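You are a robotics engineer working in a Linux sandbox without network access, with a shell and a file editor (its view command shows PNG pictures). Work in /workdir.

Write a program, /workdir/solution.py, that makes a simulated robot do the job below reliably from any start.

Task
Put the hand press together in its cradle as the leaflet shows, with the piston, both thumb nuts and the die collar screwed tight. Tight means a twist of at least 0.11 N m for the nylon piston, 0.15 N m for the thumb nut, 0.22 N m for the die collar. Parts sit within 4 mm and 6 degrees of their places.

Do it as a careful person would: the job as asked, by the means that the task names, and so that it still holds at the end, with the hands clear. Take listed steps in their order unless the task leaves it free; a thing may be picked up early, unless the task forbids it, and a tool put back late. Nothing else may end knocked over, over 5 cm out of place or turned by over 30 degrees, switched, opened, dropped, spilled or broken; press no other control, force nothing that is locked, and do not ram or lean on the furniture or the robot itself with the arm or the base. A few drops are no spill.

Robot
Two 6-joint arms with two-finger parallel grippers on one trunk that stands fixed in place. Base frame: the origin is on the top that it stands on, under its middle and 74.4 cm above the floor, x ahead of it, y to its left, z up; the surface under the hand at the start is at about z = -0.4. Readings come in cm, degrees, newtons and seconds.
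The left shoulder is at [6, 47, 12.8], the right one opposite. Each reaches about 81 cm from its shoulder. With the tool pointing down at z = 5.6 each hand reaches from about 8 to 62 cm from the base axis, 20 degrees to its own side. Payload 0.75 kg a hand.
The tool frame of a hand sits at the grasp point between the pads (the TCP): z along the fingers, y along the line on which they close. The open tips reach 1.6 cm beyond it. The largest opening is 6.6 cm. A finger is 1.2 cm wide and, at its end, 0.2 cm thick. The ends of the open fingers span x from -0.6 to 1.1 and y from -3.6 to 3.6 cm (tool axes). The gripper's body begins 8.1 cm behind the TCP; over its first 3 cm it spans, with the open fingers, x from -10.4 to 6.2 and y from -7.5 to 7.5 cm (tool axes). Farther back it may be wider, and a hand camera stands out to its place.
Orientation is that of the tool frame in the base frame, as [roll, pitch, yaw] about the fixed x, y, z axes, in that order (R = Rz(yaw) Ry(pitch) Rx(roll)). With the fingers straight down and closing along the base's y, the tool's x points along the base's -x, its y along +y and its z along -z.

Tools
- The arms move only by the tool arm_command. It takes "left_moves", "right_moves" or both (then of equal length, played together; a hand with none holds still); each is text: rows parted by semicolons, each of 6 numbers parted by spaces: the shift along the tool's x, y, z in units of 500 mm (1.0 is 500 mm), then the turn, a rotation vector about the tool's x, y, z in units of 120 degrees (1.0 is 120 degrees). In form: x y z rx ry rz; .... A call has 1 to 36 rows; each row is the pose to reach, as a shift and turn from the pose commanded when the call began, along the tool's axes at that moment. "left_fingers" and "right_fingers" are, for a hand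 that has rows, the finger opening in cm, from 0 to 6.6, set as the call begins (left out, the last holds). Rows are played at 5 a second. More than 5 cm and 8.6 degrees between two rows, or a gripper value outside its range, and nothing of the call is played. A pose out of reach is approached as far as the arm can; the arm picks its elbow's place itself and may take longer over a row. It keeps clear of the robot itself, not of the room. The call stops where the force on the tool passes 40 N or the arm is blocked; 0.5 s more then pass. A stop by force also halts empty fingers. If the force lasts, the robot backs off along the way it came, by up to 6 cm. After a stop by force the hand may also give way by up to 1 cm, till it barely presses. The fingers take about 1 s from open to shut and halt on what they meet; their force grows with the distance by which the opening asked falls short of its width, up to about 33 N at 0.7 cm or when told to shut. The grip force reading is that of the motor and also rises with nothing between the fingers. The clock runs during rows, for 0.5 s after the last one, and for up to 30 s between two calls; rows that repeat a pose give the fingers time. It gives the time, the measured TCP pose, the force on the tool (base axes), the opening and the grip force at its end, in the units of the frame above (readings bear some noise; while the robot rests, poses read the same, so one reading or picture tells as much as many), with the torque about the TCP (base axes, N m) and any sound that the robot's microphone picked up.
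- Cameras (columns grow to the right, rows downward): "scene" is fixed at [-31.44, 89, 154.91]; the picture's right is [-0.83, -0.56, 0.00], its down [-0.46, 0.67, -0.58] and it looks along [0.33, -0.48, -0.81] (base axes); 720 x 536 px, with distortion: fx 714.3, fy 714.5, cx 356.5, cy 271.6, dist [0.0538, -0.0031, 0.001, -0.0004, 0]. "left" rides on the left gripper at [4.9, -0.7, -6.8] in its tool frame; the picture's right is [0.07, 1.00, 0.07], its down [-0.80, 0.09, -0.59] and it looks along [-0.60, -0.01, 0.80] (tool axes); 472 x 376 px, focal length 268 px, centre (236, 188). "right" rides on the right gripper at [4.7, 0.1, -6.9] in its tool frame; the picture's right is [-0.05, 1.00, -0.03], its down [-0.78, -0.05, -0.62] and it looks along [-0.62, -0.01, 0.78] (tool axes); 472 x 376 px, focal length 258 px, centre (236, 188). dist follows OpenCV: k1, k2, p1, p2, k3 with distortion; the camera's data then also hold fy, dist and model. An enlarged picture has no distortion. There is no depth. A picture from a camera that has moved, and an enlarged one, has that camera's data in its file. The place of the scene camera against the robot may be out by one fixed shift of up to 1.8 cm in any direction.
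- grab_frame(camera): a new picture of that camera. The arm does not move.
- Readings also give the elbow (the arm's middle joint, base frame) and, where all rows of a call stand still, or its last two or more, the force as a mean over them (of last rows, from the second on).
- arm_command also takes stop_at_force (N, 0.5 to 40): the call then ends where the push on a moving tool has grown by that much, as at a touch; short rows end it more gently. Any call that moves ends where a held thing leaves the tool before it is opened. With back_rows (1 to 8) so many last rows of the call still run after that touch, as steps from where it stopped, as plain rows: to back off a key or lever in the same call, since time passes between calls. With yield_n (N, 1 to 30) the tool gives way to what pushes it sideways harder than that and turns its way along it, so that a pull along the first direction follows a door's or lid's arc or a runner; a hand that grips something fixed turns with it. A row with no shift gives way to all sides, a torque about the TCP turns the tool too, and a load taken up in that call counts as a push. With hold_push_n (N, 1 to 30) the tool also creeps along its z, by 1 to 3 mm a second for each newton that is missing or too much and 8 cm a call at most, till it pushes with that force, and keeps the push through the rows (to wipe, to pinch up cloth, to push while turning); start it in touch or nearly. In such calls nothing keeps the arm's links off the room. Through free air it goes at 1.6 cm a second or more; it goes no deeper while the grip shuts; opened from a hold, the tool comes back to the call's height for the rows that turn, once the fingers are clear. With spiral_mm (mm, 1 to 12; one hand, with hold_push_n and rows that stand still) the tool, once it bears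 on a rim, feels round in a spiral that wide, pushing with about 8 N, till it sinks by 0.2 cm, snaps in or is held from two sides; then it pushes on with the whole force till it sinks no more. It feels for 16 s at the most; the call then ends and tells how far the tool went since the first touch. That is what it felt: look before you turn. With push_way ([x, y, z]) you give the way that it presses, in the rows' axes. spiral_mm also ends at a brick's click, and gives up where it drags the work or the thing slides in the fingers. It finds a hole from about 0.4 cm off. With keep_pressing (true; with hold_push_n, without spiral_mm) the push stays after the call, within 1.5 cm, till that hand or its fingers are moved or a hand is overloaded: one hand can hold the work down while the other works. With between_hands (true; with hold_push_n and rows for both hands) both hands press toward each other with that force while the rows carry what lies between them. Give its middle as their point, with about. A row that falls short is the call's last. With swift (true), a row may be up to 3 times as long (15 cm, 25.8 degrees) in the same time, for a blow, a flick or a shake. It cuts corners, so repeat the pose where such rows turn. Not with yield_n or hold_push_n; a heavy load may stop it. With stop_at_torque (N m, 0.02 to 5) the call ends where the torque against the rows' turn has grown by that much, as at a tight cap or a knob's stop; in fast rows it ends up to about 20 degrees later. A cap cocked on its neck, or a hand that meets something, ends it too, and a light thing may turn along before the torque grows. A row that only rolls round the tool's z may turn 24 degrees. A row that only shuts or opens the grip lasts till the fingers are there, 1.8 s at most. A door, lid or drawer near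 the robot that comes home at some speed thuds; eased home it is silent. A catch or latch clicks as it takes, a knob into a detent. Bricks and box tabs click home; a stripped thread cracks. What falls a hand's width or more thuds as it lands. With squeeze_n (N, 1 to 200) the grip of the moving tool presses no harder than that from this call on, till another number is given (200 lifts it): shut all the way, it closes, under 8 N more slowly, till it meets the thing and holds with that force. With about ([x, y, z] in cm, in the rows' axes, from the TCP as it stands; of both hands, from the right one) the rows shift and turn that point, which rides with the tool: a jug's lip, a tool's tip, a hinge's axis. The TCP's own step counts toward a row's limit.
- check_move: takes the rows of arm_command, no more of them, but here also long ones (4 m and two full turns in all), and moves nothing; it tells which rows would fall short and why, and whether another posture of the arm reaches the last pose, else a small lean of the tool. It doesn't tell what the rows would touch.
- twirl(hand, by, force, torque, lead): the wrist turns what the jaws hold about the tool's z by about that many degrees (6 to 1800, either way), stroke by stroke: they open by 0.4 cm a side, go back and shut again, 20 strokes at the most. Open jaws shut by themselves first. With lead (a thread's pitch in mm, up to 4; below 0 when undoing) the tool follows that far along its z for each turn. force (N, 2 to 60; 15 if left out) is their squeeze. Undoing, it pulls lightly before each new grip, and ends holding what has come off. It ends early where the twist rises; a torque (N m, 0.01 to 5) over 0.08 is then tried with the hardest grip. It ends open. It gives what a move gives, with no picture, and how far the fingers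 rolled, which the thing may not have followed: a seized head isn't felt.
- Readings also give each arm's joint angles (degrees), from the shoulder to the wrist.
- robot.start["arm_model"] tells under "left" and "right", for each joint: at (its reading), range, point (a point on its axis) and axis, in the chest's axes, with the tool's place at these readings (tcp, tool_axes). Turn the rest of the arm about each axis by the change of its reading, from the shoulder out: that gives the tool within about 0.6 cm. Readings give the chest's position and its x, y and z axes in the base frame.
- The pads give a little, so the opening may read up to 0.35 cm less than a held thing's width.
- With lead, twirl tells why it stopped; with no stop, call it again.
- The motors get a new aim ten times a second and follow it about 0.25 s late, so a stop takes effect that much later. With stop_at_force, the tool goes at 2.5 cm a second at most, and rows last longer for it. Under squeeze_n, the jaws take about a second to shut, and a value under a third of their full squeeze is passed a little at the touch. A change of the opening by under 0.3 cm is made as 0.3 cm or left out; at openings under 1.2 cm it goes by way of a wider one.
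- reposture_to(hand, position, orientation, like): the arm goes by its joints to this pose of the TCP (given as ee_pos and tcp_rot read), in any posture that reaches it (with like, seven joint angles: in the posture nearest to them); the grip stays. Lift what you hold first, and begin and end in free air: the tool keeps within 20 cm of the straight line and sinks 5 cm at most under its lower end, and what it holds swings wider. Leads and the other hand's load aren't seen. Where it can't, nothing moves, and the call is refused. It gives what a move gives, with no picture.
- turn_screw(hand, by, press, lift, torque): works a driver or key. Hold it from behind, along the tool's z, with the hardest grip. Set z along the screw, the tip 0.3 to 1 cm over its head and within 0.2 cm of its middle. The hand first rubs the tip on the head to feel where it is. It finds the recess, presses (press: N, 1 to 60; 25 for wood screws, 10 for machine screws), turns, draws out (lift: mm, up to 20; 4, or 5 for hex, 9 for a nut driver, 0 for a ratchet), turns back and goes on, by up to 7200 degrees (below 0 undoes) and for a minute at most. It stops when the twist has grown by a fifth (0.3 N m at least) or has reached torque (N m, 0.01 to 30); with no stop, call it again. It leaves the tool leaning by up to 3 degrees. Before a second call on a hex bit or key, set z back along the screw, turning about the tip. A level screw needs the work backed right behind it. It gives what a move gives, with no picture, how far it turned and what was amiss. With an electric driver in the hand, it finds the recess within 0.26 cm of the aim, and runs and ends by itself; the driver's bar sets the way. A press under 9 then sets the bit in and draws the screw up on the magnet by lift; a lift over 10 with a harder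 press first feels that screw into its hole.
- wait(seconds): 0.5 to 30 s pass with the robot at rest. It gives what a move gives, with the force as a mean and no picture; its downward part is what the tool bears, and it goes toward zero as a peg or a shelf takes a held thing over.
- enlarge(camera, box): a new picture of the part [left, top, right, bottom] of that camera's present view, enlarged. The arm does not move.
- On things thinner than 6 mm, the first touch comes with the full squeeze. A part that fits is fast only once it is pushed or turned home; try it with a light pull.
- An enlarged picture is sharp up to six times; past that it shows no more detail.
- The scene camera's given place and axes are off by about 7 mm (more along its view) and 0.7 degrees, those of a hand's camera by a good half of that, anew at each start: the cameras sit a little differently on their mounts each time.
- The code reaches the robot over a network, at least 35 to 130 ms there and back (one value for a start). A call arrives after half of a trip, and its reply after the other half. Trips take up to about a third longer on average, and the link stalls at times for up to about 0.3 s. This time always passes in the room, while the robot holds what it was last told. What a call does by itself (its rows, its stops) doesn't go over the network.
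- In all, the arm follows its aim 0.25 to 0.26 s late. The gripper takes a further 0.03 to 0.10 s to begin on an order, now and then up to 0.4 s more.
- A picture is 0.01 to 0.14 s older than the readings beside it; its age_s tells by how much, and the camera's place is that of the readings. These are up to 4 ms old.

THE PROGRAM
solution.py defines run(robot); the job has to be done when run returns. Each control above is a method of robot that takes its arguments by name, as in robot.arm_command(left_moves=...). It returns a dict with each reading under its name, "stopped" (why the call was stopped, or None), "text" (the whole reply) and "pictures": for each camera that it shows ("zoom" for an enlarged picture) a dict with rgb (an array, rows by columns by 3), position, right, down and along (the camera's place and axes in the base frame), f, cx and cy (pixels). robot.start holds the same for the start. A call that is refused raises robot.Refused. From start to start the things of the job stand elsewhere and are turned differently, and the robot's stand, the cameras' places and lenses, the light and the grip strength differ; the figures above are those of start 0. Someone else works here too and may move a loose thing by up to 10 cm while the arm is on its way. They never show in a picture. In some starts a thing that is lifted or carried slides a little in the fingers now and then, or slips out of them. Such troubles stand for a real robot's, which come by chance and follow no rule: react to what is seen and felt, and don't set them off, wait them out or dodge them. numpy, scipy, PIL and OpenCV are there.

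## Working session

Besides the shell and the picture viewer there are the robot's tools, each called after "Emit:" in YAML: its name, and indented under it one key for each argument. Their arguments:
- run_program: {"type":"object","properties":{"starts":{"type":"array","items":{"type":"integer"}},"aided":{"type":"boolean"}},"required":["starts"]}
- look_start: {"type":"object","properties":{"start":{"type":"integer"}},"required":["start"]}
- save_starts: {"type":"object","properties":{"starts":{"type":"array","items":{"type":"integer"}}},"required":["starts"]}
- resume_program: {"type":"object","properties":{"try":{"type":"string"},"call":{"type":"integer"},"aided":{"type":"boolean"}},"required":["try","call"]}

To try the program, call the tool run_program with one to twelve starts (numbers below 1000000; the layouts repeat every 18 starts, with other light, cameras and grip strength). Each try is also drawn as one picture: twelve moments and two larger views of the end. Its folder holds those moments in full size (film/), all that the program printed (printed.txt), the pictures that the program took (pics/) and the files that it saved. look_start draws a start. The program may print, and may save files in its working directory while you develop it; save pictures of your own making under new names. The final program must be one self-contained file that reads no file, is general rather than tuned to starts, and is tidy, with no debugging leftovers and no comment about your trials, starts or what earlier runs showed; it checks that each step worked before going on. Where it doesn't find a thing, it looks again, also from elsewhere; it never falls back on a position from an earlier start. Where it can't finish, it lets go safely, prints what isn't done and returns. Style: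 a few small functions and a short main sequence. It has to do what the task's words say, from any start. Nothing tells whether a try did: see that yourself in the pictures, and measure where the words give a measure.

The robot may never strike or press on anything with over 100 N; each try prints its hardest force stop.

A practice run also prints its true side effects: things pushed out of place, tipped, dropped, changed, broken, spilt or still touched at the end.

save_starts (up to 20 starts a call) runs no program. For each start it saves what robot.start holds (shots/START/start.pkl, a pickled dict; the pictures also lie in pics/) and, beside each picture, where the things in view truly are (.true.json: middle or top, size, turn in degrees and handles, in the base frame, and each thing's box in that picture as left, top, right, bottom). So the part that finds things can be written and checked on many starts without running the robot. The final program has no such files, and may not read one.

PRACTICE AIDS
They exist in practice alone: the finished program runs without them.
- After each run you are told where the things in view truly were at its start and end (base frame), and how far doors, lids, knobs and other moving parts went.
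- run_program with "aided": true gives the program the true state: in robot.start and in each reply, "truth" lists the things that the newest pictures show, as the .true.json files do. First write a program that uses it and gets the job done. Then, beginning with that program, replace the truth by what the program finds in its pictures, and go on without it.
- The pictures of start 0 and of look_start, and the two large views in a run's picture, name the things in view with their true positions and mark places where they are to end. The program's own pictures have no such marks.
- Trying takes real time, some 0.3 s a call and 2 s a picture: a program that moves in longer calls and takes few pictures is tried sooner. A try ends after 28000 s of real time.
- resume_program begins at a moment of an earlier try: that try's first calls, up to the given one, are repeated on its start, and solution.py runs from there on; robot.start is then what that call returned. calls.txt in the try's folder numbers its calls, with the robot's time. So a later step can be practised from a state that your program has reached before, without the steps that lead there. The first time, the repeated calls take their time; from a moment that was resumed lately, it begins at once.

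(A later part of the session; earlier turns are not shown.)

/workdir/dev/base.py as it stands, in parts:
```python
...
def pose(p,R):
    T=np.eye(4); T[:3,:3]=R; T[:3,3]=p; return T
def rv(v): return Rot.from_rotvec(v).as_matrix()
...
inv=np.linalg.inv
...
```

View /workdir/pics/a.png

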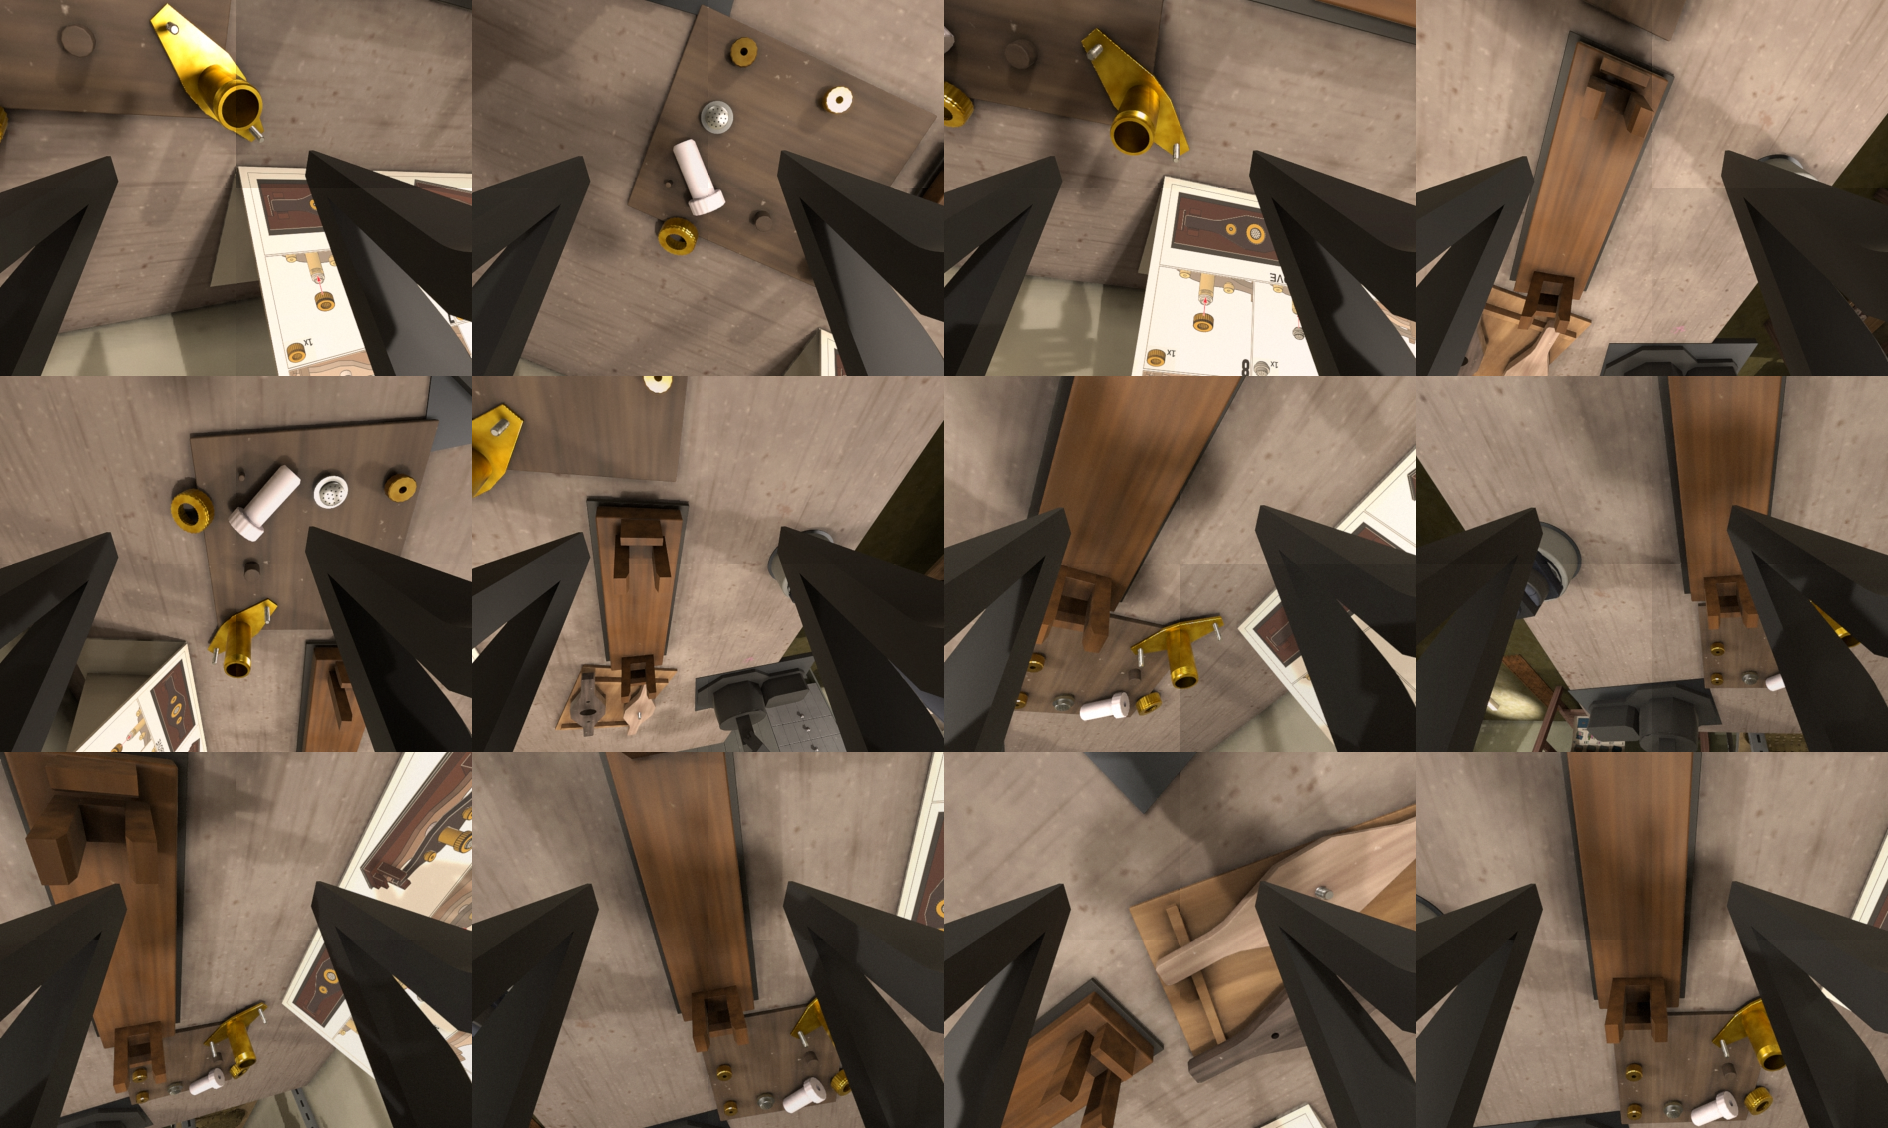

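```bash
cd /workdir; cat > dev/sfm.py <<'EOF'
import sys; sys.path.insert(0,'/workdir/dev')
from base import *
import scipy.sparse as sp, scipy.sparse.linalg as spl
def camT(p): 
    R=np.c_[p['right'],p['down'],p['along']]; u,_,v=np.linalg.svd(R); return pose(p['position'],u@v)
def Kof(p): return np.array([[p['f'],0,p['cx']-.5],[0,p['f'],p['cy']-.5],[0,0,1]])
def finger_mask(log):
    g=np.array([cv2.cvtColor(p['rgb'],cv2.COLOR_RGB2GRAY) for p in log])
    m=(np.percentile(g,75,axis=0)<70).astype(np.uint8)
    m[:250]=0
    return cv2.dilate(m,np.ones((25,25),np.uint8))==0
def feats(p,mask,res=.05):
    C=camT(p); K=Kof(p); c=C[:3,3]
    a=C[:3,2]; ctr=c[:2]+a[:2]/np.linalg.norm(a[:2])*10
    n=1200; O=np.array([[res,0,ctr[0]-n/2*res],[0,-res,ctr[1]+n/2*res],[0,0,1]])
    W=inv(C)[:3]; H=K@W[:,[0,1,3]]@O
    g=cv2.cvtColor(p['rgb'],cv2.COLOR_RGB2GRAY).astype(np.float32)
    g=np.log(g+10); 
    o=cv2.warpPerspective(g,H,(n,n),flags=cv2.INTER_LINEAR|cv2.WARP_INVERSE_MAP)
    m=cv2.warpPerspective(mask.astype(np.uint8),H,(n,n),flags=cv2.INTER_NEAREST|cv2.WARP_INVERSE_MAP)
    yy,xx=np.mgrid[:n,:n]; m[(H[2,0]*xx+H[2,1]*yy+H[2,2])<3]=0
    o=cv2.GaussianBlur(o,(0,0),1)-cv2.GaussianBlur(o,(0,0),14)
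    o=np.clip(128+o*600,0,255).astype(np.uint8)
    kp,d=cv2.SIFT_create(3000,contrastThreshold=.02).detectAndCompute(o,cv2.erode(m,np.ones((15,15),np.uint8)))
    uv=np.array([k.pt for k in kp]); h=np.c_[uv,np.ones(len(uv))]
    px=h@H.T; px=px[:,:2]/px[:,2:]
    return dict(xy=(h@O.T)[:,:2],px=px,d=d,size=np.array([k.size for k in kp]),ang=np.array([k.angle for k in kp]),n=(px-K[:2,2])/K[0,0])
def tracks(F):
    bf=cv2.BFMatcher(); par={}
    def find(a):
        while par.setdefault(a,a)!=a: par[a]=par[par[a]]; a=par[a]
        return a
    for i in range(len(F)):
        for j in range(i):
            a,b=F[i],F[j]
            m=bf.knnMatch(a['d'],b['d'],k=2)
            m=np.array([(x.queryIdx,x.trainIdx) for x,y in m if x.distance<.75*y.distance]).reshape(-1,2)
            if len(m)<12: continue
            ok=(np.linalg.norm(a['xy'][m[:,0]]-b['xy'][m[:,1]],axis=1)<10)&(abs((a['ang'][m[:,0]]-b['ang'][m[:,1]]+180)%360-180)<30)
            m=m[ok]
            if len(m)<12: continue
            H,inl=cv2.findHomography(a['xy'][m[:,0]],b['xy'][m[:,1]],cv2.RANSAC,.25)
            if H is None or inl.sum()<12: continue
            for u,v in m[inl.ravel()>0]: par[find((i,u))]=find((j,v))
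    G={}
    for a in list(par): G.setdefault(find(a),[]).append(a)
    return [g for g in G.values() if len({i for i,_ in g})==len(g)]
def ba(C0,obs,X,iters=40):
    ci,pi,uv=obs; C=[c.copy() for c in C0]; X=X.copy(); nc=len(C); n=len(ci); X0=X.copy()
    for it in range(iters):
        R=np.array([c[:3,:3] for c in C])[ci]; t=np.array([c[:3,3] for c in C])[ci]
        P=np.einsum('nji,nj->ni',R,X[pi]-t); r=(P[:,:2]/P[:,2:]-uv)*530
        e=np.linalg.norm(r,axis=1); s=max(1,30*.7**it); w=1/np.sqrt(1+(e/s)**2)
        J=np.zeros((n,2,3)); J[:,0,0]=J[:,1,1]=1/P[:,2]; J[:,:,2]=-P[:,:2]/P[:,2:]**2; J*=530
        JX=J@R.transpose(0,2,1); d=X[pi]-t
        Jw=np.cross(JX,d[:,None,:])
        Jc=np.concatenate([-JX,Jw],2)*w[:,None,None]; JX=JX*w[:,None,None]
        rows=np.arange(2*n).reshape(n,2,1)
        A=sp.csr_matrix((Jc.ravel(),(np.broadcast_to(rows,Jc.shape).ravel(),np.broadcast_to(ci[:,None,None]*6+np.arange(6),Jc.shape).ravel())),shape=(2*n,6*nc))
        B=sp.csr_matrix((JX.ravel(),(np.broadcast_to(rows,JX.shape).ravel(),np.broadcast_to(pi[:,None,None]*3+np.arange(3),JX.shape).ravel())),shape=(2*n,3*len(X)))
        rr=(r*w[:,None]).ravel()
        pw=np.tile([1/3]*3+[1/.3]*3,nc)**2
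        pr=np.concatenate([np.r_[c[:3,3]-c0[:3,3],Rot.from_matrix(c[:3,:3]@c0[:3,:3].T).as_rotvec()] for c,c0 in zip(C,C0)])
        V=np.zeros((len(X),3,3)); np.add.at(V,pi,JX.transpose(0,2,1)@JX); zw=max(.05,10*.6**it); V+=np.diag([1e-3,1e-3,zw])
        gX=(B.T@rr).reshape(-1,3); gX[:,2]+=zw*X[:,2]
        Vi=sp.block_diag(list(inv(V)),format='csr') if False else sp.bsr_matrix((inv(V),np.arange(len(X)),np.arange(len(X)+1)))
        Wm=A.T@B; S=(A.T@A-Wm@Vi@Wm.T).toarray()+np.diag(pw); g=A.T@rr+pw*pr-Wm@(Vi@gX.ravel())
        dc=-np.linalg.solve(S,g); dX=-(Vi@(gX.ravel()+Wm.T@dc))
        X+=dX.reshape(-1,3)
        for c,d in zip(C,dc.reshape(-1,6)): c[:3,3]+=d[:3]; c[:3,:3]=rv(d[3:])@c[:3,:3]
    return C,X,e
if __name__=='__main__':
    d=sys.argv[1]; log=pickle.load(open(d+'/log.pkl','rb'))
    M={s:finger_mask([p for p in log if p['side']==s]) for s in {p['side'] for p in log}}
    F=[feats(p,M[p['side']]) for p in log]
    G=tracks(F); print(len(G),np.mean([len(g) for g in G]))
    ci=np.array([i for g in G for i,_ in g]); pi=np.array([k for k,g in enumerate(G) for _ in g]); uv=np.array([F[i]['n'][u] for g in G for i,u in g])
    X=np.array([np.r_[np.mean([F[i]['xy'][u] for i,u in g],0),0] for g in G])
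    C,X,e=ba([camT(p) for p in log],(ci,pi,uv),X)
    print('median err',np.median(e),(e<2).mean()); cnt=np.bincount(ci[e<2],minlength=len(log)); print(cnt)
    pickle.dump(dict(C=C,X=X,e=e,obs=(ci,pi,uv),cnt=cnt),open(d+'/sfm.pkl','wb'))
EOF
time (OMP_NUM_THREADS=1 python3 dev/sfm.py runs/005_start0 & OMP_NUM_THREADS=1 python3 dev/sfm.py runs/005_start1; wait)
```

```text
8674 4.186995619091538
median err 0.3082352615197147 0.9649485103805275
[515 715 486 707 541 561 463 589 556 837 527 624 391 704 611 547 399 769
 634 662 607 531 694 504 645 583 454 358 221 235 711 825 313 659 734 475
 594 510 506 399 296 347 329 331 196 339 150 164 329 510 333 224 296 367
 277 430 243 230 460 225 279 221 390 158 322 461 145 301 522 370 305 419
 328 254 403 400 334 324 346 291]
10384 4.028986902927581
median err 0.2285046840279701 0.9828620598991323
[ 514  767  507 1063  672  782  783  874 1028 1205  858 1022  736 1052
  807  695  896 1040  746  861  541  816  695  814  699  605  838  755
  351  397  855  945  443 1042 1138  990 1014  507  901  598  185  156
  209  189  126  171  242  156  303  319  224  232  166  119  149  337
  240  189  359  124  157  149  364  126  221  409  126  308  302  175
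  206  326  303  153  296  324  299  244  275  310]
real	2m22.207s
user	4m23.636s
sys	0m13.171s
```

```bash
cd /workdir; cat > dev/kin.py <<'EOF'
import sys; sys.path.insert(0,'/workdir/dev')
from sfm import *
from scipy.optimize import least_squares
IDX=[0,1,3,4,5,6]
def fk(m,q,chest=np.array([0,0,12.81])):
    T=np.eye(4); ax=[]; pt=[]
    for j in IDX:
        a=np.array(m['axis'][j]); a=a/np.linalg.norm(a); p=np.array(m['point'][j])+chest
        ax.append(T[:3,:3]@a); pt.append(T[:3,:3]@p+T[:3,3])
        R=rv(a*np.radians(q[j]-m['at'][j])); T=T@pose(p-R@p,R)
    return T@pose(np.array(m['tcp'])+chest,np.array(m['tool_axes']).T),np.array(ax),np.array(pt)
def p6(v): return pose(v[:3],rv(np.radians(v[3:6])))
def v6(T): return np.r_[T[:3,3],Rot.from_matrix(T[:3,:3]).as_rotvec(degrees=True)]
def load(d):
    log=pickle.load(open(d+'/log.pkl','rb')); S=pickle.load(open(d+'/sfm.pkl','rb')); st=pickle.load(open(d+'/start.pkl','rb'))
    return log,S,st
if __name__=='__main__':
  np.set_printoptions(precision=2,suppress=True,linewidth=180)
  for d in sys.argv[1:]:
    log,S,st=load(d)
    for side in ('right','left'):
        I=[i for i,p in enumerate(log) if p['side']==side]; m=st['arm_model'][side]
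        print(d,side,'fk vs reading',np.std([v6(inv(fk(m,log[i]['q'])[0])@log[i]['T']) for i in I],0),'mount',np.std([v6(inv(log[i]['T'])@camT(log[i])) for i in I],0))
        mount=inv(log[I[0]]['T'])@camT(log[I[0]])
        FK=[fk(m,log[i]['q']) for i in I]
        for k,i in enumerate(I[:14]):
            Tt=S['C'][i]@inv(mount); T=log[i]['T']
            print(log[i]['q'][IDX],Tt[:3,3]-T[:3,3],Rot.from_matrix(Tt[:3,:3]@T[:3,:3].T).as_rotvec(degrees=True))
        def res(x,full=False):
            out=[]
            for k,i in enumerate(I):
                _,ax,pt=FK[k]; T=np.eye(4)
                for j in range(6):
                    R=rv(ax[j]*np.radians(x[13+j])); T=T@pose(pt[j]-R@pt[j],R)
                Ct=S['C'][i].copy(); Ct[:3,3]*=1+x[6]; Ct=p6(x[:6])@Ct
                out.append(v6(inv(T@log[i]['T']@p6(x[7:13])@mount)@Ct)*[1,1,1,.3,.3,.3])
            return np.array(out) if full else np.r_[np.ravel(out),x*.003]
        r=least_squares(res,np.zeros(19)); print('world',r.x[:7],'mount',r.x[7:13],'off',r.x[13:],'res',res(r.x,True).std(0)/[1,1,1,.3,.3,.3])
EOF
python3 dev/kin.py runs/005_start0 runs/005_start1
```

```text
runs/005_start0 right fk vs reading [0.02 0.02 0.02 0.04 0.06 0.05] mount [0.02 0.02 0.02 0.05 0.04 0.03]
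[ 35.    1.  100.7   9.4  67.3  24.9] [-0.6   1.62 -2.32] [-0.11  1.94  0.86]
[ 33.9  -9.3 105.4  -4.7 101.3  14.5] [-0.21  2.85 -2.74] [0.5  2.88 0.75]
[54.  10.5 85.1 -9.3 79.9 45.2] [-0.1   0.78 -2.4 ] [-0.56  2.67  0.83]
[ 64.4  19.8  61.   -1.6 106.  -44.1] [-0.48  1.18 -2.83] [-0.2   2.73  1.16]
[ 20.6 -19.  113.7  -8.8  79.2 -61.4] [-1.28  4.14 -2.72] [-0.1   2.4   0.78]
[ 50.9 -13.6 106.    9.2  85.5 -45.5] [-0.36  2.76 -2.33] [0.17 2.21 1.02]
[ 61.9  47.3  20.2   1.6 125.5 -25.3] [-0.5   0.62 -2.7 ] [0.02 2.77 1.32]
[ 48.4 -11.8  99.2   2.3  94.5 -17. ] [-0.04  2.76 -2.82] [0.03 2.44 1.1 ]
[ 55.4  20.   62.5  -1.8  86.  -19.5] [-0.66  0.97 -2.87] [-0.21  2.06  1.01]
[59.6 11.1 73.9 18.2 93.9 29.6] [ 0.81  0.92 -2.82] [0.26 2.14 1.15]
[60.3  4.7 85.7 15.9 91.  60.3] [ 0.96  0.71 -2.7 ] [0.31 2.34 1.05]
[56.4  6.6 79.1 -0.3 77.5 32.7] [ 0.34  0.84 -2.82] [-0.58  2.11  0.99]
[ 30.1 -12.8 107.5  -7.3  99.3 -48. ] [-0.93  3.79 -2.75] [0.45 2.78 0.82]
[ 23.4   1.5  88.9  -2.3 103.5  58.5] [-1.04  1.99 -2.88] [0.67 2.65 0.9 ]
world [-1.23  0.15 -0.66  0.39 -1.69  0.09  0.1 ] mount [-0.65 -0.01  0.09  0.09  0.03 -6.21] off [-1.09 -0.34  0.15  0.85  0.49  4.02] res [0.01 0.03 0.01 0.05 0.03 0.03]
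runs/005_start0 left fk vs reading [0.02 0.02 0.02 0.04 0.05 0.05] mount [0.02 0.02 0.01 0.05 0.03 0.04]
[66.9 22.8 71.5 -7.1 86.6 -2.3] [-0.33 -0.56 -1.6 ] [-1.09  2.42  0.69]
[ 64.1  10.7  75.7   3.4 100.7 -42.9] [ 0.4  -1.16 -2.15] [-0.86  2.58  0.45]
[ 52.   -0.2 102.6  -9.1  66.8 -36. ] [-0.57 -1.9  -1.92] [-1.51  2.47  0.77]
[ 64.6  20.2  66.5  -9.3 101.1 -43.4] [-0.13 -1.03 -2.14] [-1.12  2.49  0.57]
[ 42.2 -16.8 122.8  -2.6  92.   -2.1] [ 0.47 -3.2  -1.65] [-1.22  1.87  0.94]
[ 65.   29.   56.   -5.1 105.2 -33.7] [-0.22 -0.68 -1.92] [-1.04  2.45  0.54]
[  9.  -16.1 121.1  12.6  75.5 -68.9] [-0.07 -3.78 -1.9 ] [-1.81  2.01  0.77]
[38.6  4.6 99.4  0.4 90.9 86.4] [-0.73 -2.71 -1.77] [-1.13  1.72  0.67]
[ 32.9 -15.6 120.5   5.5  57.5  88.6] [-0.74 -2.86 -1.96] [-1.52  2.12  0.87]
[ 39.9  -2.3 100.5 -14.   77.  -27.4] [-0.83 -2.71 -2.3 ] [-1.8   2.12  0.72]
[56.1 13.3 74.8 -0.6 92.  39.6] [-0.57 -1.09 -2.21] [-1.29  2.15  0.53]
[  4.6 -26.4 112.7  13.7  91.1   7.2] [ 0.15 -3.75 -2.68] [-1.86  1.59  0.54]
[ 50.6  -5.2 103.2  -2.7  97.2  41.1] [ 0.05 -2.45 -2.  ] [-1.14  1.85  0.66]
[ 61.9  20.9  74.3  21.8  85.5 -56.7] [ 0.27 -0.43 -1.53] [-0.71  2.89  0.51]
world [-1.69 -0.12 -0.57  0.58 -1.32  0.99  0.1 ] mount [ 0.56  0.08 -0.67  0.15 -0.2  -3.45] off [-0.39  0.18 -0.21  1.12  0.19 -2.26] res [0.03 0.02 0.01 0.05 0.05 0.04]
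runs/005_start1 right fk vs reading [0.02 0.02 0.02 0.04 0.06 0.05] mount [0.02 0.02 0.02 0.08 0.06 0.04]
[ 34.8   1.5 100.2   9.3  67.6  25.2] [-0.48  1.02 -1.78] [ 1.69  6.01 -4.08]
[ 34.   -9.3 105.6  -4.7 100.7  14.1] [-0.31  2.01 -1.87] [ 1.12  4.79 -4.15]
[53.7 10.7 84.9 -9.4 80.6 45.5] [-0.3   0.   -2.12] [ 0.17  5.78 -4.55]
[ 64.8  19.1  62.   -1.9 105.1 -44.3] [-0.42  0.39 -2.15] [-0.6   5.61 -3.09]
[ 20.9 -19.  113.6  -9.   79.5 -61.1] [-0.86  3.22 -2.17] [ 3.26  4.37 -4.48]
[ 50.3 -13.5 106.    9.6  85.7 -46.2] [-0.41  1.85 -1.52] [ 0.66  6.08 -3.42]
[ 61.8  47.   20.4   1.4 125.5 -25.3] [-0.22 -0.25 -2.03] [-0.79  5.03 -1.91]
[ 48.2 -12.   99.2   2.5  94.7 -17.1] [-0.22  1.84 -1.98] [ 0.49  5.67 -3.43]
[ 55.5  20.   62.7  -1.9  85.6 -19.4] [-0.51  0.3  -2.37] [ 0.43  6.12 -3.25]
[59.7 11.3 73.9 18.4 94.3 29.9] [ 0.49  0.11 -1.87] [-1.06  6.06 -2.3 ]
[60.3  4.4 85.9 15.8 90.9 60.2] [ 0.48 -0.03 -1.76] [-1.12  6.14 -2.81]
[56.1  6.5 79.4  0.  77.2 32.2] [ 0.09  0.12 -2.39] [ 0.04  6.39 -3.4 ]
[ 30.5 -13.3 107.7  -7.1  99.6 -47.5] [-0.7   2.88 -2.  ] [ 1.92  4.55 -4.32]
[ 23.5   1.9  88.6  -2.4 103.6  58.4] [-0.88  1.49 -2.03] [ 1.72  4.86 -3.68]
world [-1.62  0.53 -0.28  0.34 -1.15  0.11  0.07] mount [-0.44 -0.12  0.1   0.36 -0.21  2.7 ] off [-1.4   0.24 -0.36  4.4   2.6  -0.43] res [0.03 0.04 0.04 0.12 0.06 0.06]
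runs/005_start1 left fk vs reading [0.02 0.03 0.03 0.05 0.05 0.05] mount [0.02 0.02 0.01 0.08 0.07 0.04]
[66.8 22.8 71.3 -7.3 86.6 -2.5] [-0.59 -0.65 -2.32] [-1.7   2.65 -1.1 ]
[ 63.8  10.   76.3   3.6 100.7 -43.2] [-0.49 -0.9  -2.7 ] [-1.84  2.49 -1.18]
[ 52.3  -0.3 102.9  -9.8  66.4 -35.1] [-0.85 -1.56 -2.64] [-1.54  2.1  -0.86]
[ 64.5  20.6  66.   -9.  101.3 -43.9] [-0.71 -0.66 -2.76] [-1.59  2.66 -1.2 ]
[ 41.6 -17.1 123.1  -2.1  91.8  -2.9] [-0.36 -2.48 -2.67] [-2.41  2.17 -0.66]
[ 65.2  29.6  55.6  -5.7 105.3 -33.6] [-0.77 -0.47 -2.56] [-1.75  2.7  -1.24]
[  9.  -16.  121.3  12.8  75.1 -69.1] [-0.71 -3.07 -2.69] [-1.95  1.   -0.84]
[38.7  4.6 99.8  0.4 91.2 86.8] [-0.75 -1.75 -2.7 ] [-2.65  1.88 -0.74]
[ 32.6 -16.1 120.5   6.2  57.6  88.2] [-0.44 -1.99 -2.64] [-2.12  1.14 -0.73]
[ 39.9  -2.2 100.7 -14.3  76.9 -27.5] [-0.98 -2.04 -3.07] [-1.7   2.14 -0.96]
[56.4 13.2 74.8 -0.7 92.  39.8] [-0.48 -0.96 -2.81] [-2.21  2.36 -1.24]
[  4.7 -26.2 112.5  13.5  91.    7.4] [-0.05 -2.93 -3.28] [-2.3   0.68 -1.24]
[ 50.6  -5.2 103.6  -2.4  97.1  40.5] [-0.32 -1.77 -2.85] [-2.38  2.45 -0.84]
[ 61.9  21.3  73.3  21.5  85.9 -56.5] [-0.68 -0.6  -1.86] [-2.12  2.03 -0.95]
world [-0.72  0.1   0.02  0.77 -1.47  0.19  0.07] mount [ 0.06 -0.11  0.39  0.21  0.2  -1.62] off [-0.41 -0.26 -0.2   1.23 -0.22 -2.98] res [0.04 0.04 0.02 0.09 0.08 0.03]
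```

```bash
cd /workdir; cat > dev/kin2.py <<'EOF'
from kin import *
np.set_printoptions(precision=3,suppress=True,linewidth=200)
def level(S):
    ci,pi,uv=S['obs']; n=np.bincount(pi[S['e']<1],minlength=len(S['X'])); X=S['X'][n>=4]
    rng=np.random.default_rng(0); best=(0,None)
    for _ in range(3000):
        P=X[rng.choice(len(X),3,replace=False)]; c=np.linalg.lstsq(np.c_[P[:,:2],np.ones(3)],P[:,2],rcond=None)[0]
        ok=abs(np.c_[X[:,:2],np.ones(len(X))]@c-X[:,2])<.05
        if ok.sum()>best[0]: best=(ok.sum(),ok)
    ok=best[1]; c=np.linalg.lstsq(np.c_[X[ok,:2],np.ones(ok.sum())],X[ok,2],rcond=None)[0]
    print('plane',np.degrees(c[:2]),c[2],ok.mean())
    nrm=np.r_[-c[:2],1]; nrm/=np.linalg.norm(nrm); R=rv(np.cross(nrm,[0,0,1]))
    return pose([0,0,-c[2]],R)
def levers(T,ax,pt):
    g=np.array([0,0,-1.])
    tq=lambda j,c: ax[j]@np.cross(c-pt[j],g)
    wrist=pt[4]; hand=wrist+T[:3,2]*10; off=T[:3,0]*10
    return np.array([tq(1,pt[2]),tq(1,wrist),tq(1,hand),tq(2,wrist),tq(2,hand),tq(3,hand),tq(4,hand),tq(3,pt[3]+off),tq(4,pt[4]+off),tq(5,pt[5]+off)])/10
JJ=np.array([1,1,1,2,2,3,4,3,4,5])
if __name__=='__main__':
  for d in sys.argv[1:]:
    log,S,st=load(d); W=level(S)
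    mounts={s:[inv(p['T'])@camT(p) for p in log if p['side']==s] for s in('right','left')}
    mounts={s:p6(np.mean([v6(m) for m in M],0)) for s,M in mounts.items()}
    FK=[fk(st['arm_model'][p['side']],p['q']) for p in log]; LV=[levers(*f) for f in FK]
    for use in ([],[1,3],[0,1,3,5,6],list(range(10))):
      for tilt in (0,1):
        def res(x,full=False):
            out=[]; k=np.zeros(10); k[use]=x[31:]
            for i,p in enumerate(log):
                a=x[7:19] if p['side']=='right' else x[19:31]
                _,ax,pt=FK[i]; T=np.eye(4); dq=a[6:].copy(); np.add.at(dq,JJ,k*LV[i])
                for j in range(6):
                    R=rv(ax[j]*np.radians(dq[j])); T=T@pose(pt[j]-R@pt[j],R)
                Ct=W@S['C'][i]; Ct[:3,3]*=1+x[6]; Ct=p6(x[:6]*[1,1,1,tilt,tilt,1])@Ct
                m=mounts[p['side']]
                out.append(v6(inv(T@camT(p)@inv(m)@p6(a[:6])@m)@Ct)*[1,1,1,.3,.3,.3])
            return np.array(out) if full else np.r_[np.ravel(out),x*.003,x[[12,24]]]
        r=least_squares(res,np.zeros(31+len(use))); x=r.x
        print(use,tilt,'res',res(x,True).std(0)/[1,1,1,.3,.3,.3],'world',x[:7],'k',x[31:]); print('   R',x[7:19],'L',x[19:31])
EOF
cd dev; (OMP_NUM_THREADS=1 python3 kin2.py ../runs/005_start0 > /tmp/a & OMP_NUM_THREADS=1 python3 kin2.py ../runs/005_start1 >/tmp/b; wait); cat /tmp/a /tmp/b
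```

```text
plane [-1.41  -0.457] 0.16361854482929203 0.7341189997125611
[] 0 res [0.03  0.039 0.027 0.074 0.056 0.045] world [-1.848 -0.006 -0.184  0.     0.     0.713  0.095] k []
   R [-0.641 -0.082  0.103  0.132  0.019  0.    -0.525 -0.399  0.169  1.096  0.708 -2.247] L [ 0.53   0.115 -0.666  0.193 -0.225 -0.    -0.15  -0.026 -0.245  1.111  0.371  1.161]
[] 1 res [0.029 0.036 0.019 0.063 0.054 0.04 ] world [-1.754 -0.046 -0.232 -0.073 -0.177  0.733  0.095] k []
   R [-0.64  -0.085  0.082  0.148  0.012  0.    -0.499 -0.392  0.037  0.951  0.764 -2.24 ] L [ 0.534  0.115 -0.654  0.19  -0.211  0.    -0.152 -0.11  -0.228  1.037  0.262  1.175]
[1, 3] 0 res [0.03  0.039 0.027 0.072 0.057 0.045] world [-1.838 -0.007 -0.19   0.    -0.     0.713  0.095] k [-0.01  -0.109]
   R [-0.641 -0.082  0.104  0.132  0.018  0.    -0.535 -0.347  0.489  1.095  0.699 -2.257] L [ 0.531  0.115 -0.665  0.194 -0.226 -0.    -0.158  0.031  0.069  1.11   0.364  1.152]
[1, 3] 1 res [0.03  0.036 0.019 0.063 0.053 0.04 ] world [-1.757 -0.046 -0.23  -0.074 -0.18   0.733  0.095] k [ 0.004 -0.002]
   R [-0.64  -0.085  0.081  0.148  0.012  0.    -0.494 -0.416  0.043  0.949  0.768 -2.235] L [ 0.534  0.115 -0.654  0.189 -0.211  0.    -0.148 -0.136 -0.221  1.036  0.264  1.18 ]
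[0, 1, 3, 5, 6] 0 res [0.03  0.04  0.026 0.072 0.057 0.043] world [-1.835 -0.005 -0.186 -0.    -0.     0.71   0.095] k [ 0.199 -0.212  0.157 -0.032 -0.036]
   R [-0.641 -0.083  0.099  0.132  0.017  0.    -0.537  0.257 -0.305  1.095  0.698 -2.256] L [ 0.531  0.114 -0.672  0.196 -0.225 -0.    -0.162  0.636 -0.719  1.108  0.356  1.145]
[0, 1, 3, 5, 6] 1 res [0.03  0.036 0.017 0.062 0.054 0.036] world [-1.748 -0.046 -0.218 -0.076 -0.186  0.731  0.095] k [ 0.201 -0.2    0.273 -0.128 -0.032]
   R [-0.641 -0.086  0.068  0.149  0.009  0.    -0.498  0.199 -0.785  0.942  0.774 -2.236] L [ 0.534  0.114 -0.669  0.192 -0.208 -0.    -0.153  0.48  -1.042  1.028  0.256  1.172]
[0, 1, 2, 3, 4, 5, 6, 7, 8, 9] 0 res [0.03  0.039 0.024 0.071 0.055 0.038] world [-1.834 -0.006 -0.159  0.     0.     0.713  0.095] k [ 0.161 -0.141 -0.036  0.236 -0.101 -0.025  0.056  0.144  0.167 -0.231]
   R [-0.59  -0.081  0.096  0.123  0.152  0.    -0.536  0.16  -0.291  1.094  0.766 -2.255] L [ 0.58   0.115 -0.677  0.199 -0.087 -0.    -0.16   0.531 -0.702  1.106  0.424  1.152]
[0, 1, 2, 3, 4, 5, 6, 7, 8, 9] 1 res [0.03  0.035 0.018 0.061 0.054 0.032] world [-1.754 -0.047 -0.168 -0.076 -0.181  0.731  0.095] k [ 0.193 -0.273  0.082  0.372 -0.127 -0.158  0.031  0.092  0.105 -0.174]
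   R [-0.609 -0.085  0.038  0.143  0.097  0.    -0.493  0.167 -0.732  0.943  0.821 -2.229] L [ 0.565  0.114 -0.7    0.192 -0.118 -0.    -0.148  0.448 -0.99   1.031  0.304  1.179]
plane [-1.238 -0.686] -0.10231930762749956 0.7259287338893101
[] 0 res [0.059 0.071 0.045 0.103 0.113 0.074] world [-1.152  0.418  0.439 -0.     0.    -0.337  0.06 ] k []
   R [-0.465 -0.126  0.032  0.365 -0.191 -0.    -1.901 -0.339 -0.573  4.575  3.105  2.24 ] L [ 0.014 -0.143  0.369  0.323  0.053 -0.    -0.015 -0.537 -0.237  1.343  0.27  -1.458]
[] 1 res [0.058 0.069 0.038 0.103 0.108 0.073] world [-1.053  0.378  0.384 -0.07  -0.195 -0.318  0.06 ] k []
   R [-0.464 -0.128  0.016  0.382 -0.199 -0.    -1.873 -0.342 -0.708  4.423  3.155  2.251] L [ 0.018 -0.143  0.383  0.32   0.068 -0.    -0.014 -0.625 -0.221  1.257  0.156 -1.442]
[1, 3] 0 res [0.058 0.071 0.045 0.104 0.114 0.073] world [-1.138  0.416  0.431 -0.     0.    -0.338  0.06 ] k [-0.015 -0.153]
   R [-0.465 -0.126  0.033  0.365 -0.193 -0.    -1.915 -0.265 -0.123  4.574  3.093  2.225] L [ 0.015 -0.142  0.37   0.325  0.052 -0.    -0.027 -0.455  0.203  1.342  0.262 -1.471]
[1, 3] 1 res [0.058 0.069 0.038 0.103 0.109 0.073] world [-1.053  0.378  0.384 -0.071 -0.194 -0.318  0.06 ] k [-0.    -0.029]
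   R [-0.464 -0.128  0.016  0.382 -0.199 -0.    -1.873 -0.342 -0.622  4.424  3.156  2.251] L [ 0.018 -0.143  0.383  0.32   0.068 -0.    -0.014 -0.623 -0.136  1.258  0.156 -1.442]
[0, 1, 3, 5, 6] 0 res [0.058 0.071 0.045 0.104 0.112 0.076] world [-1.141  0.417  0.417  0.    -0.    -0.338  0.06 ] k [ 0.014 -0.028 -0.137  0.103  0.025]
   R [-0.464 -0.126  0.045  0.365 -0.191 -0.    -1.913 -0.228 -0.166  4.576  3.089  2.226] L [ 0.014 -0.142  0.383  0.323  0.05  -0.    -0.026 -0.419  0.161  1.345  0.263 -1.47 ]
[0, 1, 3, 5, 6] 1 res [0.058 0.069 0.038 0.103 0.109 0.073] world [-1.053  0.378  0.379 -0.071 -0.194 -0.318  0.06 ] k [ 0.013 -0.014 -0.013  0.01   0.035]
   R [-0.464 -0.129  0.022  0.382 -0.198 -0.    -1.874 -0.301 -0.67   4.424  3.157  2.25 ] L [ 0.018 -0.143  0.388  0.319  0.068 -0.    -0.014 -0.582 -0.184  1.259  0.159 -1.442]
[0, 1, 2, 3, 4, 5, 6, 7, 8, 9] 0 res [0.057 0.069 0.041 0.109 0.106 0.074] world [-1.13   0.414  0.36   0.     0.    -0.331  0.06 ] k [-0.07   0.386 -0.341 -0.243  0.107  0.219  0.082  0.027  0.05  -0.25 ]
   R [-0.453 -0.129  0.121  0.362 -0.169 -0.    -1.93  -0.406 -0.233  4.576  3.146  2.206] L [ 0.027 -0.142  0.456  0.332  0.073 -0.    -0.034 -0.623  0.113  1.343  0.316 -1.469]
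[0, 1, 2, 3, 4, 5, 6, 7, 8, 9] 1 res [0.057 0.068 0.037 0.105 0.104 0.071] world [-1.066  0.383  0.348 -0.059 -0.146 -0.317  0.06 ] k [-0.046  0.291 -0.256 -0.146  0.1    0.121  0.061 -0.005  0.01  -0.215]
   R [-0.464 -0.13   0.082  0.375 -0.204 -0.    -1.894 -0.407 -0.593  4.457  3.189  2.231] L [ 0.018 -0.142  0.442  0.326  0.057  0.    -0.024 -0.69  -0.122  1.281  0.219 -1.449]
```

```bash
cd /workdir; cat > dev/kin3.py <<'EOF'
from kin2 import *
for d in sys.argv[1:]:
    log,S,st=load(d); ci,pi,uv=S['obs']; ok=S['e']<1; ci,pi,uv=ci[ok],pi[ok],uv[ok]
    n=np.bincount(pi); ok=n[pi]>=4; ci,pi,uv=ci[ok],pi[ok],uv[ok]; pi=np.unique(pi,return_inverse=True)[1]
    keep=pi%2==0; ci,pi,uv=ci[keep],pi[keep]//2,uv[keep]
    ray=np.c_[uv,np.ones(len(uv))]; ray/=np.linalg.norm(ray,axis=1)[:,None]
    mounts={s:[inv(p['T'])@camT(p) for p in log if p['side']==s] for s in('right','left')}
    mounts={s:p6(np.mean([v6(m) for m in M],0)) for s,M in mounts.items()}
    FK=[fk(st['arm_model'][p['side']],p['q']) for p in log]; LV=[levers(*f) for f in FK]
    def cams(x,use,src):
        out=[]; k=np.zeros(10); k[use]=x[24:]
        for i,p in enumerate(log):
            a=x[:12] if p['side']=='right' else x[12:24]
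            _,ax,pt=FK[i]; T=np.eye(4); dq=a[6:].copy(); np.add.at(dq,JJ,k*LV[i])
            for j in range(6):
                R=rv(ax[j]*np.radians(dq[j])); T=T@pose(pt[j]-R@pt[j],R)
            m=mounts[p['side']]
            out.append(T@(camT(p)@inv(m) if src=='cam' else p['T'] if src=='tcp' else FK[i][0])@p6(a[:6])@m)
        return np.array(out)
    def tri(C):
        D=np.einsum('nij,nj->ni',C[ci,:3,:3],ray); O=C[ci,:3,3]; P=np.eye(3)-D[:,:,None]*D[:,None,:]
        A=np.zeros((pi.max()+1,3,3)); b=np.zeros((pi.max()+1,3)); np.add.at(A,pi,P); np.add.at(b,pi,np.einsum('nij,nj->ni',P,O))
        X=np.linalg.solve(A,b[...,None])[...,0]; v=X[pi]-O
        return X,np.cross(v/np.linalg.norm(v,axis=1)[:,None],D)*530
    for use,src in (([],'cam'),([],'tcp'),([],'fk'),([0,1,3,5,6],'cam'),(list(range(10)),'cam')):
        r=least_squares(lambda x:np.r_[tri(cams(x,use,src))[1].ravel(),x*.3,x[[5,17]]*30],np.zeros(24+len(use)),loss='soft_l1',max_nfev=12); x=r.x
        C=cams(x,use,src); X,e=tri(C); e=np.linalg.norm(e,axis=1)
        print(use,src,'err',np.median(e),np.mean(e),'k',x[24:]); print('   R',x[:12],'L',x[12:24])
        level(dict(obs=(ci,pi,uv),e=np.zeros(len(ci)),X=X))
        if not use and src=='cam':
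            C2,X2,e2=C,X,e; pickle.dump(dict(C=C,x=x),open(d+'/par.pkl','wb'))
EOF
cd dev; (OMP_NUM_THREADS=1 python3 kin3.py ../runs/005_start0 > /tmp/a & OMP_NUM_THREADS=1 python3 kin3.py ../runs/005_start1 >/tmp/b; wait); cat /tmp/a /tmp/b
```

```text
[] cam err 0.3392153681756401 0.3875191691884203 k []
   R [-0.65  -0.1    0.121  0.127  0.044  0.054 -0.387 -0.207  0.063  0.857  0.559 -2.251] L [ 0.577  0.122 -0.611  0.192 -0.305 -0.    -0.31   0.036 -0.138  1.094  0.203  1.186]
plane [ 0.111 -0.152] -0.4321180681716836 0.578735632183908
[] tcp err 0.3844007445778249 0.4245020038272897 k []
   R [-0.638 -0.08   0.106  0.117  0.025 -0.004 -0.43  -0.24   0.136  0.876  0.529 -2.203] L [ 0.584  0.113 -0.63   0.134 -0.288  0.033 -0.277  0.049 -0.186  1.104  0.2    1.215]
plane [ 0.076 -0.118] -0.36636870263749655 0.5683908045977012
[] fk err 0.6667921037387008 0.7166689377053844 k []
   R [-0.635 -0.057  0.041  0.14  -0.     0.001 -0.379 -0.241  0.086  0.878  0.588 -2.216] L [ 0.61   0.132 -0.677  0.177 -0.286 -0.    -0.273  0.036 -0.251  1.08   0.343  1.228]
plane [ 0.117 -0.208] -0.3014983021913252 0.4839080459770115
[0, 1, 3, 5, 6] cam err 0.3240090095361926 0.3654425067851295 k [ 0.098 -0.054  0.108  0.04  -0.044]
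   R [-0.656 -0.092  0.095  0.14   0.06  -0.004 -0.336 -0.316 -0.132  0.855  0.577 -2.179] L [ 0.566  0.12  -0.642  0.188 -0.28   0.001 -0.248 -0.103 -0.286  1.097  0.17   1.212]
plane [ 0.208 -0.136] -0.36438603841619716 0.6137931034482759
[0, 1, 2, 3, 4, 5, 6, 7, 8, 9] cam err 0.32031105575774144 0.3614875548476045 k [ 0.111 -0.225  0.162  0.228 -0.14  -0.046 -0.057  0.039  0.04  -0.023]
   R [-0.643 -0.09   0.03   0.14   0.097  0.001 -0.34  -0.319 -0.068  0.857  0.588 -2.182] L [ 0.577  0.119 -0.71   0.186 -0.237 -0.018 -0.244 -0.083 -0.25   1.094  0.19   1.19 ]
plane [ 0.224 -0.124] -0.28904053432719196 0.6137931034482759
[] cam err 0.6040256410767377 0.6795031253328309 k []
   R [-0.344 -0.194  0.12   0.222 -0.377 -0.084 -2.003  0.104 -0.685  4.392  2.991  2.349] L [ 0.099 -0.138  0.402  0.317 -0.1    0.095  0.053 -0.02  -0.274  1.141 -0.069 -1.292]
plane [-0.027  0.015] 0.02897758511645271 0.5018953752843063
[] tcp err 0.6301883545639723 0.7170940986332104 k []
   R [-0.366 -0.16   0.107  0.255 -0.39  -0.065 -1.972  0.127 -0.76   4.382  3.051  2.33 ] L [ 0.111 -0.089  0.418  0.329 -0.098  0.026  0.079 -0.066 -0.316  1.169 -0.018 -1.315]
plane [0.028 0.038] 0.04360052875327419 0.5041698256254739
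[] fk err 0.8447106251351633 0.9116588365183322 k []
   R [-0.36  -0.189  0.149  0.185 -0.394  0.01  -1.935  0.118 -0.808  4.333  3.065  2.207] L [ 0.118 -0.129  0.437  0.283 -0.136  0.176  0.056 -0.168 -0.187  1.175 -0.024 -1.132]
plane [ 0.028 -0.012] 0.04146209052659427 0.4245640636846095
[0, 1, 3, 5, 6] cam err 0.4911850028639718 0.5424445374779846 k [-0.104  0.251 -0.155  0.121  0.081]
   R [-0.382 -0.169  0.151  0.263 -0.297  0.172 -1.888 -1.467  0.245  4.368  2.914  2.108] L [ 0.023 -0.145  0.414  0.306  0.094 -0.108  0.19  -1.65   0.77   1.149 -0.302 -1.434]
plane [0.312 0.005] 0.028309573080374652 0.5640636846095527
[0, 1, 2, 3, 4, 5, 6, 7, 8, 9] cam err 0.48327943216956837 0.5330470743409633 k [-0.101 -0.053  0.307  0.078 -0.281 -0.003  0.121  0.1    0.125 -0.102]
   R [-0.349 -0.166  0.064  0.27  -0.197  0.199 -1.898 -1.507  0.379  4.376  2.963  2.083] L [ 0.056 -0.153  0.328  0.308  0.206 -0.065  0.195 -1.668  0.873  1.14  -0.257 -1.39 ]
plane [0.327 0.004] 0.13092430426040325 0.5693707354056103
```

```bash
cd /workdir; cat > dev/kin4.py <<'EOF'
from kin2 import *
for d in sys.argv[1:]:
  log,S,st=load(d)
  for side in ('right','left'):
    ci,pi,uv=S['obs']; ok=(S['e']<1)&np.array([p['side']==side for p in log])[ci]; ci,pi,uv=ci[ok],pi[ok],uv[ok]
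    n=np.bincount(pi); ok=n[pi]>=4; ci,pi,uv=ci[ok],pi[ok],uv[ok]; pi=np.unique(pi,return_inverse=True)[1]
    keep=pi%2==0; ci,pi,uv=ci[keep],pi[keep]//2,uv[keep]
    lg=[p for p in log if p['side']==side]; ci=ci-ci.min()
    m=p6(np.mean([v6(inv(p['T'])@camT(p)) for p in lg],0))
    FK=[fk(st['arm_model'][p['side']],p['q']) for p in lg]; LV=np.array([levers(*f) for f in FK])
    Q=np.array([p['q'][IDX] for p in lg]); dQ=np.sign(np.diff(Q,axis=0,prepend=Q[:1]))
    AX=np.array([f[1] for f in FK]); PT=np.array([f[2] for f in FK]); C0=np.array([camT(p) for p in lg])
    def cams(x,mode):
        dq=np.tile(x[6:12],(len(lg),1)); e=x[12:]
        if mode=='grav': dq+=(LV*e[:10])@(JJ[:,None]==np.arange(6))
        if mode=='sgrav': dq+=(np.tanh(LV*20)*e[:10])@(JJ[:,None]==np.arange(6))
        if mode=='back': dq+=dQ*e[:6]
        if mode=='gain': dq+=(Q-Q.mean(0))*e[:6]/100
        T=np.tile(np.eye(4),(len(lg),1,1))
        for j in range(6):
            J=np.tile(np.eye(4),(len(lg),1,1)); J[:,:3,:3]=rv(AX[:,j]*np.radians(dq[:,j:j+1])); J[:,:3,3]=PT[:,j]-np.einsum('nij,nj->ni',J[:,:3,:3],PT[:,j]); T=T@J
        C=T@C0@inv(m)@p6(x[:6])@m
        if mode=='len': C[:,:3,3]+=(PT[:,2]-PT[:,1])*e[0]/30+AX[:,1]*e[1]
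        return C
    def tri(C,f):
        u=uv*(1+f[0]/100+f[3]/100*(uv**2).sum(1)[:,None])+f[1:3]/530
        ray=np.c_[u,np.ones(len(uv))]; ray/=np.linalg.norm(ray,axis=1)[:,None]
        D=np.einsum('nij,nj->ni',C[ci,:3,:3],ray); O=C[ci,:3,3]; P=np.eye(3)-D[:,:,None]*D[:,None,:]
        A=np.zeros((pi.max()+1,3,3)); b=np.zeros((pi.max()+1,3)); np.add.at(A,pi,P); np.add.at(b,pi,np.einsum('nij,nj->ni',P,O))
        X=np.linalg.solve(A,b[...,None])[...,0]; v=X[pi]-O
        return X,np.cross(v/np.linalg.norm(v,axis=1)[:,None],D)*530
    for mode,n in (('none',0),('grav',10),('sgrav',10),('back',6),('gain',6),('len',2),('f',4)):
        F=lambda x:tri(cams(x,mode),x[12:] if mode=='f' else np.zeros(4))
        r=least_squares(lambda x:np.r_[F(x)[1].ravel(),x*.3,x[[5,6]]*30],np.zeros(12+n),loss='soft_l1',max_nfev=12); x=r.x
        X,e=F(x); e=np.linalg.norm(e,axis=1)
        print(side,mode,'err %.3f'%np.mean(e),x[:12],x[12:])
EOF
cd dev; (OMP_NUM_THREADS=1 python3 kin4.py ../runs/005_start0 > /tmp/a & OMP_NUM_THREADS=1 python3 kin4.py ../runs/005_start1 >/tmp/b; wait); cat /tmp/a /tmp/b
```

```text
right none err 0.344 [-0.65  -0.093  0.145  0.143  0.055  0.     0.    -0.306  0.129  0.852  0.485 -2.197] []
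right grav err 0.333 [-0.643 -0.093  0.019  0.144  0.005 -0.065  0.     0.328 -0.538  0.856  0.514 -2.126] [ 0.238 -0.394  0.158  0.385 -0.16  -0.121 -0.084 -0.021 -0.02   0.063]
right sgrav err 0.336 [-0.642 -0.09   0.138  0.144  0.075  0.014  0.    -0.107  0.046  0.85   0.55  -2.206] [ 0.006 -0.107 -0.107  0.046  0.046  0.001 -0.004  0.016  0.073 -0.002]
right back err 0.338 [-0.654 -0.092  0.137  0.146  0.06  -0.     0.    -0.321  0.151  0.858  0.473 -2.2  ] [-0.001 -0.009 -0.009  0.002  0.004 -0.005]
right gain err 0.341 [-0.659 -0.093  0.146  0.142  0.067  0.     0.    -0.384  0.222  0.853  0.486 -2.196] [ 0.027  0.074 -0.033 -0.075 -0.006 -0.021]
right len err 0.343 [-0.647 -0.087  0.15   0.153  0.053  0.     0.    -0.33   0.132  0.871  0.481 -2.189] [ 0.013 -0.029]
right f err 0.343 [-0.666 -0.098  0.167  0.148  0.072  0.06   0.    -0.317  0.135  0.851  0.482 -2.251] [ 0.098  0.135  0.107 -0.046]
left none err 0.319 [ 0.547  0.112 -0.639  0.181 -0.225 -0.016  0.     0.071 -0.167  1.108  0.166  1.18 ] []
left grav err 0.314 [ 0.561  0.112 -0.621  0.178 -0.165 -0.068  0.     0.035 -0.068  1.115  0.167  1.125] [-0.026  0.025  0.003 -0.041  0.008  0.078  0.012  0.057  0.051  0.01 ]
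left sgrav err 0.316 [ 0.546  0.112 -0.623  0.177 -0.23   0.071 -0.     0.036 -0.054  1.111  0.155  1.272] [-0.001  0.036  0.036 -0.054 -0.054  0.01   0.003 -0.003 -0.008  0.006]
left back err 0.309 [ 0.543  0.109 -0.638  0.177 -0.221  0.001  0.     0.124 -0.195  1.107  0.186  1.194] [ 0.002 -0.027 -0.021 -0.001 -0.003  0.004]
left gain err 0.316 [ 0.549  0.111 -0.618  0.18  -0.224  0.001  0.     0.141 -0.209  1.112  0.193  1.201] [ 0.019  0.009  0.031 -0.123 -0.008  0.007]
left len err 0.319 [ 0.543  0.112 -0.648  0.182 -0.22   0.     0.     0.093 -0.172  1.104  0.177  1.197] [-0.022 -0.007]
left f err 0.318 [ 0.531  0.106 -0.601  0.187 -0.205  0.003  0.     0.035 -0.153  1.109  0.161  1.196] [0.111 0.108 0.294 0.03 ]
right none err 0.460 [-0.387 -0.16   0.157  0.285 -0.245  0.139  0.     0.146 -0.527  4.366  2.691  2.125] []
right grav err 0.418 [-0.426 -0.141  0.047  0.305 -0.284 -0.241  0.     0.054 -0.671  4.358  2.701  2.53 ] [ 0.069 -0.374  0.359  0.503 -0.409 -0.064  0.199 -0.07  -0.031  0.253]
right sgrav err 0.430 [-0.4   -0.151  0.161  0.294 -0.203  0.051  0.     0.025 -0.162  4.363  2.777  2.221] [ 0.033  0.025  0.025 -0.162 -0.162  0.003  0.015  0.008  0.08   0.021]
right back err 0.456 [-0.387 -0.158  0.157  0.288 -0.252 -0.044 -0.     0.125 -0.514  4.37   2.698  2.312] [-0.002  0.01   0.002 -0.004  0.004  0.006]
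right gain err 0.412 [-0.454 -0.148  0.335  0.3   -0.136 -0.297  0.     0.144 -0.414  4.331  2.773  2.562] [ 0.027  0.021 -0.373 -0.578 -0.606 -0.016]
right len err 0.453 [-0.398 -0.155  0.13   0.296 -0.24   0.095 -0.003  0.174 -0.499  4.398  2.712  2.179] [-0.078 -0.04 ]
right f err 0.446 [-0.466 -0.192  0.337  0.323 -0.147  0.065 -0.    -0.006 -0.5    4.365  2.707  2.245] [0.553 1.005 1.218 0.222]
left none err 0.377 [ 0.051 -0.149  0.395  0.297  0.07   0.001 -0.    -0.322 -0.088  1.15  -0.373 -1.329] []
left grav err 0.364 [ 0.063 -0.155  0.484  0.286  0.183  0.001 -0.    -0.586  0.52   1.156 -0.401 -1.328] [-0.101  0.255 -0.157 -0.411  0.205  0.077  0.002  0.078  0.069 -0.068]
left sgrav err 0.375 [ 0.051 -0.151  0.4    0.295  0.078  0.001 -0.    -0.109 -0.027  1.146 -0.388 -1.326] [ 0.001 -0.109 -0.109 -0.027 -0.027 -0.003  0.006  0.002  0.004  0.002]
left back err 0.373 [ 0.048 -0.148  0.405  0.298  0.074  0.001 -0.    -0.316 -0.086  1.151 -0.365 -1.334] [ 0.002 -0.008 -0.011 -0.004 -0.005 -0.002]
left gain err 0.372 [ 0.054 -0.15   0.398  0.299  0.082 -0.012 -0.    -0.277 -0.169  1.144 -0.348 -1.343] [ 0.046 -0.012  0.042  0.068 -0.043  0.022]
left len err 0.370 [ 0.041 -0.14   0.37   0.316  0.085  0.04   0.    -0.253 -0.108  1.118 -0.343 -1.301] [-0.049 -0.049]
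left f err 0.377 [ 0.052 -0.144  0.385  0.289  0.057  0.001 -0.    -0.31  -0.091  1.149 -0.373 -1.322] [-0.022 -0.161 -0.179 -0.003]
```

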